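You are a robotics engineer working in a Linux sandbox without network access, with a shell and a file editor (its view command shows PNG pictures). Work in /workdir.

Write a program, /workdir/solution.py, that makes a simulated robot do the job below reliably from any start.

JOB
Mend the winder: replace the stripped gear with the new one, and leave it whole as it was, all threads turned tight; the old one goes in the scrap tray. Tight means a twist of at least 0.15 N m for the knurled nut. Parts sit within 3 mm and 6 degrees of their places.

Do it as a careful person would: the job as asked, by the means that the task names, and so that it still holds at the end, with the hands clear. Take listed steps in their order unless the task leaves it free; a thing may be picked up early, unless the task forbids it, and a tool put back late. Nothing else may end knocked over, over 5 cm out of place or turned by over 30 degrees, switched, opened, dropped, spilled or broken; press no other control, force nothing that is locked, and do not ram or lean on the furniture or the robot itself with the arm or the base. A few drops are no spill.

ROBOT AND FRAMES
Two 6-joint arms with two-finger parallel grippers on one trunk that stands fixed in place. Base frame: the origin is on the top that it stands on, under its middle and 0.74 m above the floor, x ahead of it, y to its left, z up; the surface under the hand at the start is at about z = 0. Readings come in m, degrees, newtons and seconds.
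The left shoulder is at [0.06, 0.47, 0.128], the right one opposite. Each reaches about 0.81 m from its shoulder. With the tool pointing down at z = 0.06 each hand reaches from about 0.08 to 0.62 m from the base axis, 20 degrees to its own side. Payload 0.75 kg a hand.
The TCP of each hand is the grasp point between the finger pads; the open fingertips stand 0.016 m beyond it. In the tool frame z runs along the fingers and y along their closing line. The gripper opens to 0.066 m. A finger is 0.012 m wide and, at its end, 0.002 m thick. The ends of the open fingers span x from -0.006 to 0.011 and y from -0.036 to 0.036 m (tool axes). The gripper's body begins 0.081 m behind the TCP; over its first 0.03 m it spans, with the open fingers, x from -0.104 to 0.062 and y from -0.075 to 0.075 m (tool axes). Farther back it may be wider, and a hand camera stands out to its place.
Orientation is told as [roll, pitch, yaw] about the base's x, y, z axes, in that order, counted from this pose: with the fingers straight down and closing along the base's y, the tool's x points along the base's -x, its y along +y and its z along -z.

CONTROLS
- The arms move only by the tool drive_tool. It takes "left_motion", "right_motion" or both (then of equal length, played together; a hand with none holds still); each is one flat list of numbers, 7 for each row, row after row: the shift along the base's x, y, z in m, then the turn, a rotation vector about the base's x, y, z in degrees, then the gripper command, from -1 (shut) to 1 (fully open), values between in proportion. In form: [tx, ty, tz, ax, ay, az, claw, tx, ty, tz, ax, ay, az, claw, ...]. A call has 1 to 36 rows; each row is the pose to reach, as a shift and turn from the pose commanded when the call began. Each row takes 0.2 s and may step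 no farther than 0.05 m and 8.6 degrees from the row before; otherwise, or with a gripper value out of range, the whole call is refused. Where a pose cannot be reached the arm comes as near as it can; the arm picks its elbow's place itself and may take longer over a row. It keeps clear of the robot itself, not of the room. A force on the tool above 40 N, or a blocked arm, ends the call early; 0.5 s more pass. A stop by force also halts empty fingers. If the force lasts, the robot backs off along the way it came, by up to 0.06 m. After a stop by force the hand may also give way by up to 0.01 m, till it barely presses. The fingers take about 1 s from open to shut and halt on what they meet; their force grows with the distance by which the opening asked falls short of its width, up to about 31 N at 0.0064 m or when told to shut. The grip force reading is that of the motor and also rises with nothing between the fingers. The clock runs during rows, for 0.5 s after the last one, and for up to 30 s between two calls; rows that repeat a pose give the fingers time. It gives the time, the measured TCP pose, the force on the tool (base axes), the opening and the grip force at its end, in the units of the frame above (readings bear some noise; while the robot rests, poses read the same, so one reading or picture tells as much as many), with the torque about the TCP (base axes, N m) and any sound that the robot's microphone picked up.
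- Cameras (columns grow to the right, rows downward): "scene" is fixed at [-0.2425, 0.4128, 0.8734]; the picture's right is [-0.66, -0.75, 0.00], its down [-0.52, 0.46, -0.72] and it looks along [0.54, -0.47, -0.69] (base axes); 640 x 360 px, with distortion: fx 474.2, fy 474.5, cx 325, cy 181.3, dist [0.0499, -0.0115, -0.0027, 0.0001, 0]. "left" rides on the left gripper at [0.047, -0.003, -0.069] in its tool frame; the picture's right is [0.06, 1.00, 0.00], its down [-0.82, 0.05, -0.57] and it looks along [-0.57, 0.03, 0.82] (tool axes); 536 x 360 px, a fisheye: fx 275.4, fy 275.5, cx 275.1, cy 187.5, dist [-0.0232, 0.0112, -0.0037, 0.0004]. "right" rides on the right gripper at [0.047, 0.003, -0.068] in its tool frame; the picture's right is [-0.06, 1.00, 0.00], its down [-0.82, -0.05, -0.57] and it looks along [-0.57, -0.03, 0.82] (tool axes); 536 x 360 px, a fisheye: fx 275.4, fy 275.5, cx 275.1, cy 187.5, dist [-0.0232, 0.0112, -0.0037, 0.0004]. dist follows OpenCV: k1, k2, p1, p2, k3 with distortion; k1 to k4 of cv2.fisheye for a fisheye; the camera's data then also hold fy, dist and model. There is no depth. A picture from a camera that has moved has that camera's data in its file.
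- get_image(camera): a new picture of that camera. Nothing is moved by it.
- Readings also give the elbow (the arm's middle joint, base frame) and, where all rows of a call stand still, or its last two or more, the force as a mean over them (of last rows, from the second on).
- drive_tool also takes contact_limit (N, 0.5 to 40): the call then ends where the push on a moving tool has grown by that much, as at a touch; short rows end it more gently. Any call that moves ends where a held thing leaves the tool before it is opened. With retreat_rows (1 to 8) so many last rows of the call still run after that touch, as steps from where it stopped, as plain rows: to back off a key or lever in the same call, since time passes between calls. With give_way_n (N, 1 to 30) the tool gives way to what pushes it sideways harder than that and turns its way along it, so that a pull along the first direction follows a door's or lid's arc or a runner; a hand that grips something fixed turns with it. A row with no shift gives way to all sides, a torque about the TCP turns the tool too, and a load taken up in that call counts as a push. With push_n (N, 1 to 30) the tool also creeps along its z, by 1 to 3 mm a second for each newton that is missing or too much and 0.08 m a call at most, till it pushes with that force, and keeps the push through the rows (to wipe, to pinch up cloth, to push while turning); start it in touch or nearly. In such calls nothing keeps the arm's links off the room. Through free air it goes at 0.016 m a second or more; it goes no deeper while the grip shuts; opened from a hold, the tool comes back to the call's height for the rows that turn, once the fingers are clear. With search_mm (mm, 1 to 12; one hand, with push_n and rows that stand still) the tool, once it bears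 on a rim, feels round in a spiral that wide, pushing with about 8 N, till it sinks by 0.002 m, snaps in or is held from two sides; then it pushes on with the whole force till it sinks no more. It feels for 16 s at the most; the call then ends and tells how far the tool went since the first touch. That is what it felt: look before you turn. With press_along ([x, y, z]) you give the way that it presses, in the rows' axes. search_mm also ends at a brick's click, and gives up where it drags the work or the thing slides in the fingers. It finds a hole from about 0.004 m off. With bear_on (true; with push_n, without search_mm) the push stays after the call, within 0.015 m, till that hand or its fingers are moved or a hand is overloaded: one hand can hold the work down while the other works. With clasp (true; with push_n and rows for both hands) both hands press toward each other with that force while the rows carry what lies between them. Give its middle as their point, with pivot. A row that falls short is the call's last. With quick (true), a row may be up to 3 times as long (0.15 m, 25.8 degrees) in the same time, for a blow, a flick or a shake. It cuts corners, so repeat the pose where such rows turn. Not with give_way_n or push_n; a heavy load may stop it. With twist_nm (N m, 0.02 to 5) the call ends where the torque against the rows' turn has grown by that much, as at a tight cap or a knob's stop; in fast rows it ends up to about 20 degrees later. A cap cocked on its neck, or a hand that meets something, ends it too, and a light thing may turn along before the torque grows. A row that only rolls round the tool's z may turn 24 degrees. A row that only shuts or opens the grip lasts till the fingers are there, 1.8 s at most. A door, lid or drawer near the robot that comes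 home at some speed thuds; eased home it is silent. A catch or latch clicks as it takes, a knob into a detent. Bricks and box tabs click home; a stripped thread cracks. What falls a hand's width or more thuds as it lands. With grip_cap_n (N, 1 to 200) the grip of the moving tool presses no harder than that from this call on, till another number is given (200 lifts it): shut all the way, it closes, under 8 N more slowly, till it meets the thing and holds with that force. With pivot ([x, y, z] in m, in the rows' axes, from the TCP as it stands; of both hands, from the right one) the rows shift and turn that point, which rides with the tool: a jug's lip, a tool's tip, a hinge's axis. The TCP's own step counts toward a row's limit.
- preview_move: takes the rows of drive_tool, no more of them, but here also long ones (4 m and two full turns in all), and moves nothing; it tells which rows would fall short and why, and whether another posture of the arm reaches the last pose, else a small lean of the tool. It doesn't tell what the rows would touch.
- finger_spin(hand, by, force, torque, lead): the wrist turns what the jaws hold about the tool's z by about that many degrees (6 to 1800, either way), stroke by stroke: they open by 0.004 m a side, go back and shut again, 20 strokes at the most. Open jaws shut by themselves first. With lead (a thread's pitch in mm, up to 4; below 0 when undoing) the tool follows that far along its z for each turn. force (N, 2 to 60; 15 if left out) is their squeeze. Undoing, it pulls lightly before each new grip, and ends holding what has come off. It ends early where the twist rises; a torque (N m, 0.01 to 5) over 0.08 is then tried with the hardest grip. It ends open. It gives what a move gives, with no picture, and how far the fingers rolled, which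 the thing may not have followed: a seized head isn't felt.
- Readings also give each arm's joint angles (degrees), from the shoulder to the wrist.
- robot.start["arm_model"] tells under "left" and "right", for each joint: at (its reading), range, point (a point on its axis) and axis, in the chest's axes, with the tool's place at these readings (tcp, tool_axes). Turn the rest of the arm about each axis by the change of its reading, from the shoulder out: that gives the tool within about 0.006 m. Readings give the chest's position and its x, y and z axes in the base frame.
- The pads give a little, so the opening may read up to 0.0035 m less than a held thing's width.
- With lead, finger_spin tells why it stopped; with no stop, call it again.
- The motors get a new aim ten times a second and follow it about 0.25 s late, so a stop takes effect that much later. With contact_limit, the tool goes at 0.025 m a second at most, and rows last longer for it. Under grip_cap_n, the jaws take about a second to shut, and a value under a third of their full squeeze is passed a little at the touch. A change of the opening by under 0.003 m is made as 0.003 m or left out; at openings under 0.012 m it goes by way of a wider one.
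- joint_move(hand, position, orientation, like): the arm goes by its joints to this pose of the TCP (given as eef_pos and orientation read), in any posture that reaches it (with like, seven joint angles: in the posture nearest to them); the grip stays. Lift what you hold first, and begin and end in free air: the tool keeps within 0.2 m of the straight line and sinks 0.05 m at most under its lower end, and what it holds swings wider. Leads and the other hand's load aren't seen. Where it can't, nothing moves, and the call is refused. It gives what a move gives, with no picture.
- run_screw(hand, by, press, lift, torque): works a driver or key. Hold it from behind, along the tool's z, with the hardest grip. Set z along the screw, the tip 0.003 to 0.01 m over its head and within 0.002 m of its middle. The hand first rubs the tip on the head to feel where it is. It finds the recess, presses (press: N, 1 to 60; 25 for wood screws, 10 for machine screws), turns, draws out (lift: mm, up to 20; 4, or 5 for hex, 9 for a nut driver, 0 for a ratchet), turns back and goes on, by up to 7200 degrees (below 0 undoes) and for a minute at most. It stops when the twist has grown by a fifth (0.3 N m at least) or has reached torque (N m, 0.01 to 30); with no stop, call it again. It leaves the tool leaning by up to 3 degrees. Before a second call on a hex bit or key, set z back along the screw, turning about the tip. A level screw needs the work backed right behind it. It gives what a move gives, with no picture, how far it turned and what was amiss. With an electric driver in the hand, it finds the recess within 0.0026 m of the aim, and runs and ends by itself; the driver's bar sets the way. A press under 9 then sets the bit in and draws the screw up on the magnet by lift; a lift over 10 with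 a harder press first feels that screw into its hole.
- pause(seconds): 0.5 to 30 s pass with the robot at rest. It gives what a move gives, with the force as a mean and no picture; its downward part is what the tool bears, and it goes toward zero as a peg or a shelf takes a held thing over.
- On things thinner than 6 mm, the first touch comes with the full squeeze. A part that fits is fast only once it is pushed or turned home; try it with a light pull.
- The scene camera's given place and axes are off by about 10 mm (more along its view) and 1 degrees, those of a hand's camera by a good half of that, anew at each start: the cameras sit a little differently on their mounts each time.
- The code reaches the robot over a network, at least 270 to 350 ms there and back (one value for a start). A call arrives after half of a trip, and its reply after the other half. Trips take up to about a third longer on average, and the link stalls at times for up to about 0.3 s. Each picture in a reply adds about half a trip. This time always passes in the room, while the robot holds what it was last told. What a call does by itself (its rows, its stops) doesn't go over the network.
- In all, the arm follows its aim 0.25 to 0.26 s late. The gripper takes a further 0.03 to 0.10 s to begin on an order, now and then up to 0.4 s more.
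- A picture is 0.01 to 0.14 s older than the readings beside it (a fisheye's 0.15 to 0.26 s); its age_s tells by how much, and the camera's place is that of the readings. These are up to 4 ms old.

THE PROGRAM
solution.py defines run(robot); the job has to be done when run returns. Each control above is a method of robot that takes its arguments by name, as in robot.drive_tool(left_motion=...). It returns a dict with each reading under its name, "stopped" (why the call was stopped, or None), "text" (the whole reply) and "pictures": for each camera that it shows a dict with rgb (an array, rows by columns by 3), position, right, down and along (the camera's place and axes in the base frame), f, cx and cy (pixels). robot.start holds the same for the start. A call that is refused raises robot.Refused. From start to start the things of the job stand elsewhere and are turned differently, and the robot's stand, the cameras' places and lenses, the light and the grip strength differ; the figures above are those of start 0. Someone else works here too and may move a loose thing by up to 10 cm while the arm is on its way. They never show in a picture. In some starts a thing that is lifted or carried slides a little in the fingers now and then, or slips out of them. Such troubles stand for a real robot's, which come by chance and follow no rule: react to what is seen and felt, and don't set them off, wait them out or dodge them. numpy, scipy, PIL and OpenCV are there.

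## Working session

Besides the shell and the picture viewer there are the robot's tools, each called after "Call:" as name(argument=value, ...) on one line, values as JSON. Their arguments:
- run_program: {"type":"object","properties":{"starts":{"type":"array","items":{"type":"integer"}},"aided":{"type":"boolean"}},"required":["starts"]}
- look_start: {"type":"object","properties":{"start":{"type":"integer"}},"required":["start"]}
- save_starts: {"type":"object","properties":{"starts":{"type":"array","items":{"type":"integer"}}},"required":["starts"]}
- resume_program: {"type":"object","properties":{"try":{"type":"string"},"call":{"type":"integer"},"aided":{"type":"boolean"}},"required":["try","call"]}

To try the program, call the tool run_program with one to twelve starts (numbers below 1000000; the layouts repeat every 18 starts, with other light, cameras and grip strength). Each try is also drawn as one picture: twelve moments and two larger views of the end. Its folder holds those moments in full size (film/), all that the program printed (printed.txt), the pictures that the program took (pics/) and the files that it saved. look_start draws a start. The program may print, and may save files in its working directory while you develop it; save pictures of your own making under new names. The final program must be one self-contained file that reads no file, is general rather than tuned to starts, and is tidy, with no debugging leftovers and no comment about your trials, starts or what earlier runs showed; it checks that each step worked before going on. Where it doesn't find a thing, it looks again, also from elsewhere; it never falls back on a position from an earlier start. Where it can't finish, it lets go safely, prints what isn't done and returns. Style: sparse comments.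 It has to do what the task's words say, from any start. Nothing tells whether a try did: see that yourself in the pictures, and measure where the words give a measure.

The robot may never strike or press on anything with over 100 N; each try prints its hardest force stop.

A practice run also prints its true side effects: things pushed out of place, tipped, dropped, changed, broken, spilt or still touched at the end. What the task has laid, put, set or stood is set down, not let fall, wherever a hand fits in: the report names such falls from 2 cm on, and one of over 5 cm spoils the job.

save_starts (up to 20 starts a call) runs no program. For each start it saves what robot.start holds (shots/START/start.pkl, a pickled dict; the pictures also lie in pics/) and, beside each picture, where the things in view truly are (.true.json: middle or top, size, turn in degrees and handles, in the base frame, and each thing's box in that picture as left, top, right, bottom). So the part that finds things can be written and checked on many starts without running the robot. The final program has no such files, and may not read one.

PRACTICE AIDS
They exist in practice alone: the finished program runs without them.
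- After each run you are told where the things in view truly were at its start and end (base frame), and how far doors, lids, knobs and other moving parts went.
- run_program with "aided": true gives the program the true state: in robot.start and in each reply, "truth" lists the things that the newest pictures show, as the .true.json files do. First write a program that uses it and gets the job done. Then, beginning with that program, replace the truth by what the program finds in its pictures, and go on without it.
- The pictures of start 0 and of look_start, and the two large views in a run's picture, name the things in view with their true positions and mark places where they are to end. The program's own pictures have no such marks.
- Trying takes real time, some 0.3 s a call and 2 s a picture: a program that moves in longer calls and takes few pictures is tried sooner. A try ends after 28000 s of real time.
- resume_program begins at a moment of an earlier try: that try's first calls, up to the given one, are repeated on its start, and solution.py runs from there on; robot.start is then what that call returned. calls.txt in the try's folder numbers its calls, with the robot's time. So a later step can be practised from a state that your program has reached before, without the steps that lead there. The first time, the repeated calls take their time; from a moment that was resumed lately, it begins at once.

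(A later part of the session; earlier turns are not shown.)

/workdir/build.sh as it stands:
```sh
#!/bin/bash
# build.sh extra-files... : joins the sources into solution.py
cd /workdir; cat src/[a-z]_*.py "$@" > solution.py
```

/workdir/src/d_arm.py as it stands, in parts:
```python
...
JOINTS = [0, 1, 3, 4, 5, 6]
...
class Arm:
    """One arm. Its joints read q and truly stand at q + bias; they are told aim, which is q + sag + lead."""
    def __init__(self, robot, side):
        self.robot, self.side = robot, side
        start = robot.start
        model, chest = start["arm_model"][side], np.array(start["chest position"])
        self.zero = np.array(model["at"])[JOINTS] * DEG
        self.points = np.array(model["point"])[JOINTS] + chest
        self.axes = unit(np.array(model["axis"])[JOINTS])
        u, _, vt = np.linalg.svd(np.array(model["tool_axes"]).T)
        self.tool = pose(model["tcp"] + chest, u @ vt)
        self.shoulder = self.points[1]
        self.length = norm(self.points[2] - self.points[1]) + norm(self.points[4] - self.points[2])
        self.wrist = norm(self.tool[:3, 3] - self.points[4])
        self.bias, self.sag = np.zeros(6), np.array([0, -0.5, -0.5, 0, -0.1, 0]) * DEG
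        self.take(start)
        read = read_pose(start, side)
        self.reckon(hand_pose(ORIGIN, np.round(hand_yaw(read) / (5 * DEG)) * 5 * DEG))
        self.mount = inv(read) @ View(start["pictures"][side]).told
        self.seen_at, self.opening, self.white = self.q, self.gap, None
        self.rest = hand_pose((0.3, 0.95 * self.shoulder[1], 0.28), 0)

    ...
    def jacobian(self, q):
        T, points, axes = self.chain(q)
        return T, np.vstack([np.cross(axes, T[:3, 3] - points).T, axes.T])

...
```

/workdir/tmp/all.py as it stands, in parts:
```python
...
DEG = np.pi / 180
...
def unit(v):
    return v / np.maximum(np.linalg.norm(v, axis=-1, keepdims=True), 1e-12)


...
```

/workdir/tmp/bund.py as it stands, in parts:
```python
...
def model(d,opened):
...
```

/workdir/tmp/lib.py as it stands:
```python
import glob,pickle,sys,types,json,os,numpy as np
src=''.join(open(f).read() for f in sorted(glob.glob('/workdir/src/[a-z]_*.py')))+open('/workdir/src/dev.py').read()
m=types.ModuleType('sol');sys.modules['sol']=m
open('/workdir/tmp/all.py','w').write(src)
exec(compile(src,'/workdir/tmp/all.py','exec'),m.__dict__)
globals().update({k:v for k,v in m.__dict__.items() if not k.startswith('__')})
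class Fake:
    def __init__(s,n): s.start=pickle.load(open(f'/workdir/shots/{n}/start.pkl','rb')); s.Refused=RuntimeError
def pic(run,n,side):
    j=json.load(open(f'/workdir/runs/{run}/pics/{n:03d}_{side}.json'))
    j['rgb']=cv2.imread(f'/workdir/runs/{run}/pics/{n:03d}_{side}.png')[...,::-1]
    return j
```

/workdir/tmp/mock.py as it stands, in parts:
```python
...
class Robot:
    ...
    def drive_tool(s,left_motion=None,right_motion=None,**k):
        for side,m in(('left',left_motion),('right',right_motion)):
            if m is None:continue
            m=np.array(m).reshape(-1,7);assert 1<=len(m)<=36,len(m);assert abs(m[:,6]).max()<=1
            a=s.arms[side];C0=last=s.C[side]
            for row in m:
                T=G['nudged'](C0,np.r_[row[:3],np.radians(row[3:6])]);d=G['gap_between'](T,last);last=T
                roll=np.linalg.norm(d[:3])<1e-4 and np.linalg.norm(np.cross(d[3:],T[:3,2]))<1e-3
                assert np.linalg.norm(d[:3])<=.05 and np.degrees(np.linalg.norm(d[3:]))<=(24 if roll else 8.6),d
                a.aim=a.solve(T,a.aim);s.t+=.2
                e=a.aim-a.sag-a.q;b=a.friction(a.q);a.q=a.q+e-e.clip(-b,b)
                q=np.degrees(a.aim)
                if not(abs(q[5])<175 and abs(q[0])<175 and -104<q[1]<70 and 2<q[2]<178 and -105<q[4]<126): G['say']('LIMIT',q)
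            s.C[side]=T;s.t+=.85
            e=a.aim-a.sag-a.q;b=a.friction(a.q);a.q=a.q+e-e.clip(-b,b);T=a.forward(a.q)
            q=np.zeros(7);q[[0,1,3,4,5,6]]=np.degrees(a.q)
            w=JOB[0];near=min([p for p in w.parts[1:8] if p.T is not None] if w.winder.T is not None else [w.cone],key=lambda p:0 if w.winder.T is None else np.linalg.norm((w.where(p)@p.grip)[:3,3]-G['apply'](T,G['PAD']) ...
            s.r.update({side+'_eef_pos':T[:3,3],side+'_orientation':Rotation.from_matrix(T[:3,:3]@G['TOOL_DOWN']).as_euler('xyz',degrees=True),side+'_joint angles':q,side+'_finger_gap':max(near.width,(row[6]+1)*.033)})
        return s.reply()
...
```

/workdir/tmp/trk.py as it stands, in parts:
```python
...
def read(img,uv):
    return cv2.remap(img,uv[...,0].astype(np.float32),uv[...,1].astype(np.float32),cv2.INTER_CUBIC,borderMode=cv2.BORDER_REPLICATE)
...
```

```bash
cd /workdir; python - <<'EOF'
p='src/d_arm.py';s=open(p).read()
s=s.replace("""        self.zero = np.array(model["at"])[JOINTS] * DEG
        self.points = np.array(model["point"])[JOINTS] + chest
        self.axes = unit(np.array(model["axis"])[JOINTS])
""","""        self.signs = np.r_[np.ones(5), np.sign(np.dot(model["axis"][6], model["tool_axes"][2]))]
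        self.zero = np.array(model["at"])[JOINTS] * DEG * self.signs
        self.points = np.array(model["point"])[JOINTS] + chest
        self.axes = unit(np.array(model["axis"])[JOINTS]) * self.signs[:, None]
""")
s=s.replace("""[JOINTS] * DEG
        T, J = self.jacobian(q)""","""[JOINTS] * DEG * self.signs
        T, J = self.jacobian(q)""")
open(p,'w').write(s)
p='tmp/mock.py';s=open(p).read()
s=s.replace("=np.degrees(a.q)\n","=np.degrees(a.q)*a.signs\n")
open(p,'w').write(s)
EOF
PYTHONPATH=$PYTHONPATH:tmp python -c "
from lib import *
r=Fake(10)
for s in ('left','right'):
    a=Arm(r,s); print(a.signs, a.q/DEG); print(np.round(a.axes,2), r.start['arm_model'][s]['range'])
"
./build.sh src/dev.py; python tmp/mock.py 10 | tail -1;  grep -v '^  \(File\|  \)' tmp/mock/10/dev.txt | grep -v 'picture\|look\|risen' | cut -c1-150 | sed -n '75,260p'
```

```text
[ 1.  1.  1.  1.  1. -1.] [-0.  -3.4 87.6 -0.1 96.9  0.3]
[[ 0.   0.  -1. ]
 [-0.   1.   0. ]
 [-0.   1.   0. ]
 [-1.  -0.  -0.1]
 [-0.   1.   0. ]
 [-0.   0.  -1. ]] [[-175.0, 175.0], [-104.0, 70.0], [0.0, 0.0], [2.0, 178.0], [-175.0, 175.0], [-105.0, 126.0], [-175.0, 175.0]]
[1. 1. 1. 1. 1. 1.] [  5.5 -21.  103.7  -0.1  98.2   5.5]
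[[ 0.   0.   1. ]
 [-0.1  1.   0. ]
 [-0.1  1.   0. ]
 [ 1.   0.1  0.1]
 [-0.1  1.  -0. ]
 [-0.  -0.  -1. ]] [[-175.0, 175.0], [-104.0, 70.0], [0.0, 0.0], [2.0, 178.0], [-175.0, 175.0], [-105.0, 126.0], [-175.0, 175.0]]
10 sim time 651
  99   241    jaws 0 -> None hand [274.   33.8  67.8]/136 lean 0.1 j7 160 Fz -0.3 gap 24.4
 102   244  park left crank nut
 102   244    choose_spot right cover -> [ 335. -160.    0.]/-100 
 102   244    choose_spot left crank nut [] -> [140. 140.   0.]/-100 
 102   244    set_down left crank nut
 103   250      travel left [139.9 140.   33.8]/-76 -> None hand [139.9 140.   33.8]/-76 lean 0.0 j7 0 Fz -0.3 gap 22.7
 105   253      lower left [139.9 140.   17.8]/-76 0.003764 7 7 -> False hand [139.9 140.   17.8]/-76 lean 0.0 j7 0 Fz -0.3 gap 24.4
 105   253      let_go left crank nut None
 107   256        jaws 0.0424 -> None hand [139.9 140.   17.8]/-76 lean 0.0 j7 0 Fz -0.3 gap 42.4
 109   257  ===== 5 take off the cover
 109   257  take cover None
 109   257    approach cover None
 109   257      withdraw left
 110   261        travel left [300.  446.5 280. ]/0 0.066 -> None hand [300.  446.5 279.9]/-0 lean 0.0 j7 -6 Fz -0.3 gap 66.0
 111   265      travel right [223.9 -60.   99. ]/-10 0.0292 -> None hand [223.8 -60.   99.2]/-10 lean 0.0 j7 78 Fz -0.4 gap 29.2
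 114   268      settle [223.9 -60.   68. ]/-10 -> True miss [ 0. -0. -0.]
 115   269    jaws 0 -> None hand [223.8 -60.   68. ]/-10 lean 0.0 j7 78 Fz -0.4 gap 11.2
 118   273  park right cover
 118   273    choose_spot right cover [] -> [ 335. -160.    0.]/-100 
 118   273    set_down right cover
 119   277      travel right [ 333.2 -169.7   39. ]/-10 -> None hand [ 333.2 -169.7   39. ]/-10 lean 0.0 j7 58 Fz -0.4 gap 16.6
 121   280      lower right [ 333.2 -169.7   23. ]/-10 0.009001 7 7 -> False hand [ 333.2 -169.7   23. ]/-10 lean 0.0 j7 58 Fz -0.4 gap 11.2
 121   280      let_go right cover None
 123   282        jaws 0.0292 -> None hand [ 333.2 -169.7   23. ]/-10 lean 0.0 j7 58 Fz -0.4 gap 29.2
 125   284  ===== 6 lay the old gear in the scrap tray
 125   284  take old gear [ 288. -386.    0.]/-117
 125   284    approach old gear [ 288. -386.    0.]/-117
 127   290      travel right [222.5 -68.   77.1]/80 0.0346 -> None hand [222.4 -67.9  77.1]/80 lean 0.0 j7 -12 Fz -0.4 gap 34.6
 130   293      settle [222.5 -68.   45. ]/80 -> True miss [ 0.1 -0.  -0. ]
 131   295    jaws 0 -> None hand [222.4 -67.9  45. ]/80 lean 0.0 j7 -12 Fz -0.4 gap 16.6
 134   298  discard right old gear
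 135   304    travel right [ 288.  -385.9   97. ]/20 -> None hand [ 288.  -385.9   97. ]/20 lean 0.0 j7 -0 Fz -0.4 gap 11.2
 136   304    set_down right old gear
 137   307      travel right [ 288.  -385.9   46. ]/20 -> None hand [ 288. -386.   46.]/20 lean 0.0 j7 -0 Fz -0.4 gap 16.6
 139   309      lower right [ 288.  -385.9   30. ]/20 0.016 7 7 -> False hand [ 288. -386.   30.]/20 lean 0.0 j7 -0 Fz -0.4 gap 16.6
 139   309      let_go right old gear None
 141   312        jaws 0.0346 -> None hand [ 288. -386.   30.]/20 lean 0.0 j7 -0 Fz -0.4 gap 34.6
 145   319  travel right [223. -65. 130.]/-10 0.066 -> None hand [223.  -65.  129.6]/-10 lean 0.0 j7 78 Fz -0.4 gap 66.0
 146   319    teeth 36 clear 0.100 shift [0. 0.] turn 0.0
 146   319    teeth 16 clear 0.100 shift [0. 0.] turn 0.0
 146   319  meshing_yaw right -> 0.1428 [(np.float64(0.1), 180), (np.float64(0.1), 180)]
 146   319  ===== 7 fit the new gear
 146   319  take new gear [222.5 -68.   18. ]/-100
 146   319    approach new gear [222.5 -68.   18. ]/-100
 146   319      withdraw right
 147   323        travel right [ 300.  -446.5  280. ]/0 0.066 -> None hand [ 299.9 -446.5  280.2]/0 lean 0.0 j7 6 Fz -0.4 gap 66.0
 148   327      travel left [283.9 201.1  63. ]/-50 0.0346 -> None hand [283.9 201.1  63.1]/-50 lean 0.7 j7 0 Fz -0.3 gap 34.6
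 151   329      settle [283.9 201.1  31. ]/-50 -> True miss [-0.   0.  -0.2]
 152   331    jaws 0 -> None hand [284.  201.   31.2]/-50 lean 0.8 j7 0 Fz -0.3 gap 16.6
 155   334  put_on left new gear
 155   334    thread_on left new gear
 156   339      travel left [222.5 -67.9 111.2]/-80 -> None hand [222.5 -67.9 111.2]/-80 lean 0.8 j7 7 Fz -0.3 gap 33.6
 159   341      settle [222.5 -67.9  71.7]/-80 -> True miss [-0.1 -0.   0. ]
 160   344      lower left [222.5 -67.9  63.2]/-80 0.06517 -> True hand [222.5 -67.9  63.2]/-80 lean 0.8 j7 7 Fz -0.3 gap 16.6
 162   345      settle [222.5 -67.9  56.7]/-80 -> True miss [-0.1 -0.  -0. ]
 163   348      lower left [222.5 -67.9  48.2]/-80 0.05017 -> True hand [222.5 -67.9  48.2]/-80 lean 0.8 j7 7 Fz -0.3 gap 16.6
 164   349    lower left [222.5 -67.9  44.2]/-80 0.03317 7 12 -> False hand [222.5 -67.9  44.2]/-80 lean 0.8 j7 7 Fz -0.3 gap 16.6
 164   349    let_go left new gear winder
 166   351      jaws 0.0346 -> None hand [222.5 -67.9  44.2]/-80 lean 0.8 j7 7 Fz -0.3 gap 34.6
 168   353  ===== 8 fit the cover
 168   353  take cover [225.6 -50.2  44. ]/-100
 168   353    approach cover [225.6 -50.2  44. ]/-100
 168   353      withdraw left
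 170   360        travel left [300.  446.5 280. ]/0 0.066 -> None hand [300.  446.5 280. ]/0 lean 0.0 j7 -6 Fz -0.3 gap 66.0
 171   363      travel right [ 333.3 -169.8   54. ]/-10 0.0292 -> None hand [ 333.3 -169.8   54. ]/-10 lean 0.0 j7 58 Fz -0.4 gap 29.2
 174   365      settle [ 333.3 -169.8   23. ]/-10 -> True miss [ 0. -0. -0.]
 175   367    jaws 0 -> None hand [ 333.3 -169.7   23. ]/-10 lean 0.0 j7 58 Fz -0.4 gap 11.2
 178   370  put_on right cover
 178   370    thread_on right cover
 179   374      travel right [223.9 -60.  116.5]/-10 -> None hand [223.9 -60.  116.5]/-10 lean 0.0 j7 78 Fz -0.4 gap 16.6
 182   377      settle [223.9 -60.  106. ]/-10 -> True miss [ 0. -0. -0.]
 183   379      lower right [223.9 -60.   97.5]/-10 0.0995 -> True hand [223.9 -60.   97.5]/-10 lean 0.0 j7 78 Fz -0.4 gap 11.2
 185   380      settle [223.9 -60.   97.5]/-10 -> True miss [ 0. -0. -0.]
 186   383      lower right [223.9 -60.   89. ]/-10 0.091 -> True hand [223.9 -60.   89. ]/-10 lean 0.0 j7 78 Fz -0.4 gap 11.2
 188   384      settle [223.9 -60.   88.5]/-10 -> True miss [ 0. -0. -0.]
 189   387      lower right [223.9 -60.   80. ]/-10 0.082 -> True hand [223.9 -60.   80. ]/-10 lean 0.0 j7 78 Fz -0.4 gap 11.2
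 190   388    lower right [223.9 -60.   67. ]/-10 0.056 7 12 -> False hand [223.9 -60.   67. ]/-10 lean 0.0 j7 78 Fz -0.4 gap 11.2
 190   388    let_go right cover winder
 192   391      jaws 0.0292 -> None hand [223.9 -60.   67. ]/-10 lean 0.0 j7 78 Fz -0.4 gap 29.2
 194   392  ===== 9 fit the crank nut
 194   392  take crank nut [273.9  33.7  49. ]/-100
 194   392    approach crank nut [273.9  33.7  49. ]/-100
 194   392      withdraw right
 196   398        travel right [ 300.  -446.5  280. ]/0 0.066 -> None hand [ 300.  -446.5  280. ]/0 lean 0.0 j7 6 Fz -0.4 gap 66.0
 197   402      travel left [140.1 140.   46.8]/-76 0.0424 -> None hand [140.  140.   46.6]/-76 lean 0.0 j7 0 Fz -0.3 gap 42.4
 200   405      settle [140.1 140.   18. ]/-76 -> True miss [ 0.   0.1 -0.2]
 201   406    jaws 0 -> None hand [140.1 139.9  18.2]/-76 lean 0.0 j7 0 Fz -0.3 gap 24.4
 204   409  put_on left crank nut
 204   409    thread_on left crank nut
 205   413      travel left [273.9  33.6  94.2]/-64 -> None hand [274.   33.6  94.2]/-64 lean 0.0 j7 0 Fz -0.3 gap 11.2
 208   415      settle [273.9  33.6  83.7]/-64 -> True miss [-0.  0. -0.]
 209   418      lower left [273.9  33.6  75.2]/-64 0.0772 -> True hand [273.9  33.6  75.2]/-64 lean 0.0 j7 0 Fz -0.3 gap 24.4
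 210   419    lower left [273.9  33.6  73.2]/-64 0.0662 5 3 -> False hand [273.9  33.6  73.2]/-64 lean 0.0 j7 0 Fz -0.3 gap 24.4
 213   422    jaws 0.037 -> None hand [273.9  33.6  73.2]/-64 lean 0.0 j7 0 Fz -0.3 gap 37.0
 213   422    tighten left crank nut
 217   430      jaws 0.037 -> None hand [274.2  33.   73.2]/136 lean 0.2 j7 160 Fz -0.3 gap 37.0
 221   440      jaws 0.037 -> None hand [274.2  33.   73.2]/136 lean 0.2 j7 160 Fz -0.3 gap 37.0
 225   450      jaws 0.037 -> None hand [274.2  33.   73.2]/136 lean 0.2 j7 160 Fz -0.3 gap 37.0
 229   460      jaws 0.037 -> None hand [274.2  33.   73.2]/136 lean 0.2 j7 160 Fz -0.3 gap 37.0
 233   470      jaws 0.037 -> None hand [274.2  33.   73.2]/136 lean 0.2 j7 160 Fz -0.3 gap 37.0
 237   480      jaws 0.037 -> None hand [274.2  33.   73.2]/136 lean 0.2 j7 160 Fz -0.3 gap 37.0
 240   490        !! finger_spin {'hand': 'left', 'by': 720, 'force': 20, 'torque': 0.24, 'lead': 1} ['twist'] 
 240   490      spin  -> twist hand [274.1  33.3  73.2]/96 lean 0.1 j7 -160 Fz -0.3 gap 37.0
 242   493  ===== 10 fit the cone nut
 242   493  take cone nut [ 177.1 -135.1   49. ]/-100
 242   493    approach cone nut [ 177.1 -135.1   49. ]/-100
 242   493      withdraw left
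 244   498        travel left [300.  446.5 280. ]/0 0.066 -> None hand [300.1 446.8 280.3]/0 lean 0.0 j7 -6 Fz -0.3 gap 66.0
 245   502      travel right [  95.  -220.    46.8]/82 0.0424 -> None hand [  94.9 -220.    46.8]/82 lean 0.0 j7 -0 Fz -0.4 gap 42.4
 248   505      settle [  95. -220.   18.]/82 -> True miss [ 0.1 -0.  -0. ]
 249   506    jaws 0 -> None hand [  94.9 -220.    18. ]/82 lean 0.0 j7 -0 Fz -0.4 gap 24.4
 252   509  put_on right cone nut
 252   509    thread_on right cone nut
 253   513      travel right [ 177.  -135.1   94. ]/71 -> None hand [ 177.1 -135.1   94. ]/71 lean 0.0 j7 -0 Fz -0.4 gap 11.2
 256   515      settle [ 177.  -135.1   83.5]/71 -> True miss [-0.  0.  0.]
 257   517      lower right [ 177.  -135.1   75. ]/71 0.077 -> True hand [ 177.1 -135.1   75. ]/71 lean 0.0 j7 -0 Fz -0.4 gap 24.4
 258   519    lower right [ 177.  -135.1   73. ]/71 0.066 5 3 -> False hand [ 177.1 -135.1   73. ]/71 lean 0.0 j7 -0 Fz -0.4 gap 24.4
 261   522    jaws 0.037 -> None hand [ 177.1 -135.1   73. ]/71 lean 0.0 j7 -0 Fz -0.4 gap 37.0
 261   522    tighten right cone nut
 265   530      jaws 0.037 -> None hand [ 177.3 -134.5   73. ]/-89 lean 0.1 j7 160 Fz -0.4 gap 37.0
 269   540      jaws 0.037 -> None hand [ 177.3 -134.5   73. ]/-89 lean 0.1 j7 160 Fz -0.4 gap 37.0
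 273   550      jaws 0.037 -> None hand [ 177.3 -134.5   73. ]/-89 lean 0.1 j7 160 Fz -0.4 gap 37.0
 277   560      jaws 0.037 -> None hand [ 177.3 -134.5   73. ]/-89 lean 0.1 j7 160 Fz -0.4 gap 37.0
 281   570      jaws 0.037 -> None hand [ 177.3 -134.5   73. ]/-89 lean 0.1 j7 160 Fz -0.4 gap 37.0
 285   580      jaws 0.037 -> None hand [ 177.3 -134.5   73. ]/-89 lean 0.1 j7 160 Fz -0.4 gap 37.0
 288   590        !! finger_spin {'hand': 'right', 'by': 720, 'force': 20, 'torque': 0.24, 'lead': 1} ['twist'] 
 288   590      spin  -> twist hand [ 177.1 -134.8   73. ]/-130 lean 0.1 j7 -160 Fz -0.4 gap 37.0
 290   593  ===== 11 fit the crank
 290   593  take crank [232.6 -10.8  64. ]/-100
 290   593    approach crank [232.6 -10.8  64. ]/-100
 292   600      travel right [126.1  -3.3  86.9]/80 0.0407 -> None hand [126.1  -3.4  86.6]/80 lean 19.0 j7 1 Fz -0.4 gap 40.7
 295   603      settle [126.1  -3.3  20.9]/80 -> True miss [ 0.1 -0.1 -0.1]
 296   605    jaws 0 -> None hand [126.1  -3.2  20.9]/80 lean 19.0 j7 2 Fz -0.4 gap 22.7
 299   607  put_on right crank
 299   607    thread_on right crank
 300   611      travel right [232.5 -10.8 111.6]/80 -> None hand [232.5 -10.8 111.7]/80 lean 0.0 j7 -11 Fz -0.4 gap 11.2
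 303   614      settle [232.5 -10.8 101.1]/80 -> True miss [-0.1  0.   0. ]
 304   616      lower right [232.5 -10.8  92.6]/80 0.09459 -> True hand [232.5 -10.8  92.6]/80 lean 0.0 j7 -11 Fz -0.4 gap 22.7
 305   618    lower right [232.5 -10.8  82.1]/80 0.07109 30 12 -> False hand [232.5 -10.8  82.1]/80 lean 0.0 j7 -11 Fz -0.4 gap 22.7
 305   618    let_go right crank winder
 307   620      jaws 0.0407 -> None hand [232.5 -10.8  82.1]/80 lean 0.0 j7 -11 Fz -0.4 gap 40.7
 309   622  ===== 12 fit the cone
 309   622  take cone [ 215.9 -105.4   56. ]/-100
 309   622    approach cone [ 215.9 -105.4   56. ]/-100
 310   625      travel right [  95. -100.  127.]/85 0.0576 -> None hand [ 94.9 -99.9 127.1]/85 lean 0.0 j7 -0 Fz -0.4 gap 57.6
 313   629      settle [  95. -100.   68.]/85 -> True miss [ 0.1 -0.   0. ]
 314   630    jaws 0 -> None hand [  94.9 -100.    68. ]/85 lean 0.0 j7 -0 Fz -0.4 gap 33.6
 317   633  put_on right cone
 317   633    thread_on right cone
 318   637      travel right [ 215.8 -105.3  153. ]/67 -> None hand [ 215.9 -105.4  153. ]/67 lean 0.0 j7 -0 Fz -0.4 gap 24.4
 321   639      settle [ 215.8 -105.3  142.5]/67 -> True miss [-0.1  0.   0. ]
 322   641      lower right [ 215.8 -105.3  134. ]/67 0.136 -> True hand [ 215.8 -105.3  134. ]/67 lean 0.0 j7 -0 Fz -0.4 gap 33.6
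 323   643    lower right [ 215.8 -105.3  124. ]/67 0.113 30 12 -> False hand [ 215.8 -105.3  124. ]/67 lean 0.0 j7 -0 Fz -0.4 gap 33.6
 323   643    let_go right cone winder
 325   645      jaws 0.0516 -> None hand [ 215.8 -105.3  124. ]/67 lean 0.0 j7 -0 Fz -0.4 gap 51.6
 327   647  ===== 13 clear the hands
 327   647  withdraw right
 328   651    travel right [ 300.  -446.5  280. ]/0 0.066 -> None hand [ 300.2 -446.6  280.1]/0 lean 0.0 j7 5 Fz -0.4 gap 66.0
 328   651  END cpu 4
```

```bash
cd /workdir; cat > mk.sh <<'EOF'
#!/bin/bash
# mk.sh 'python line' : dev build
cd /workdir; echo "$1" > tmp/cfg.py; ./build.sh src/dev.py tmp/cfg.py; python -m py_compile solution.py && echo built
EOF
chmod +x mk.sh; ./mk.sh 'LAST=0'
```

```text
built
```

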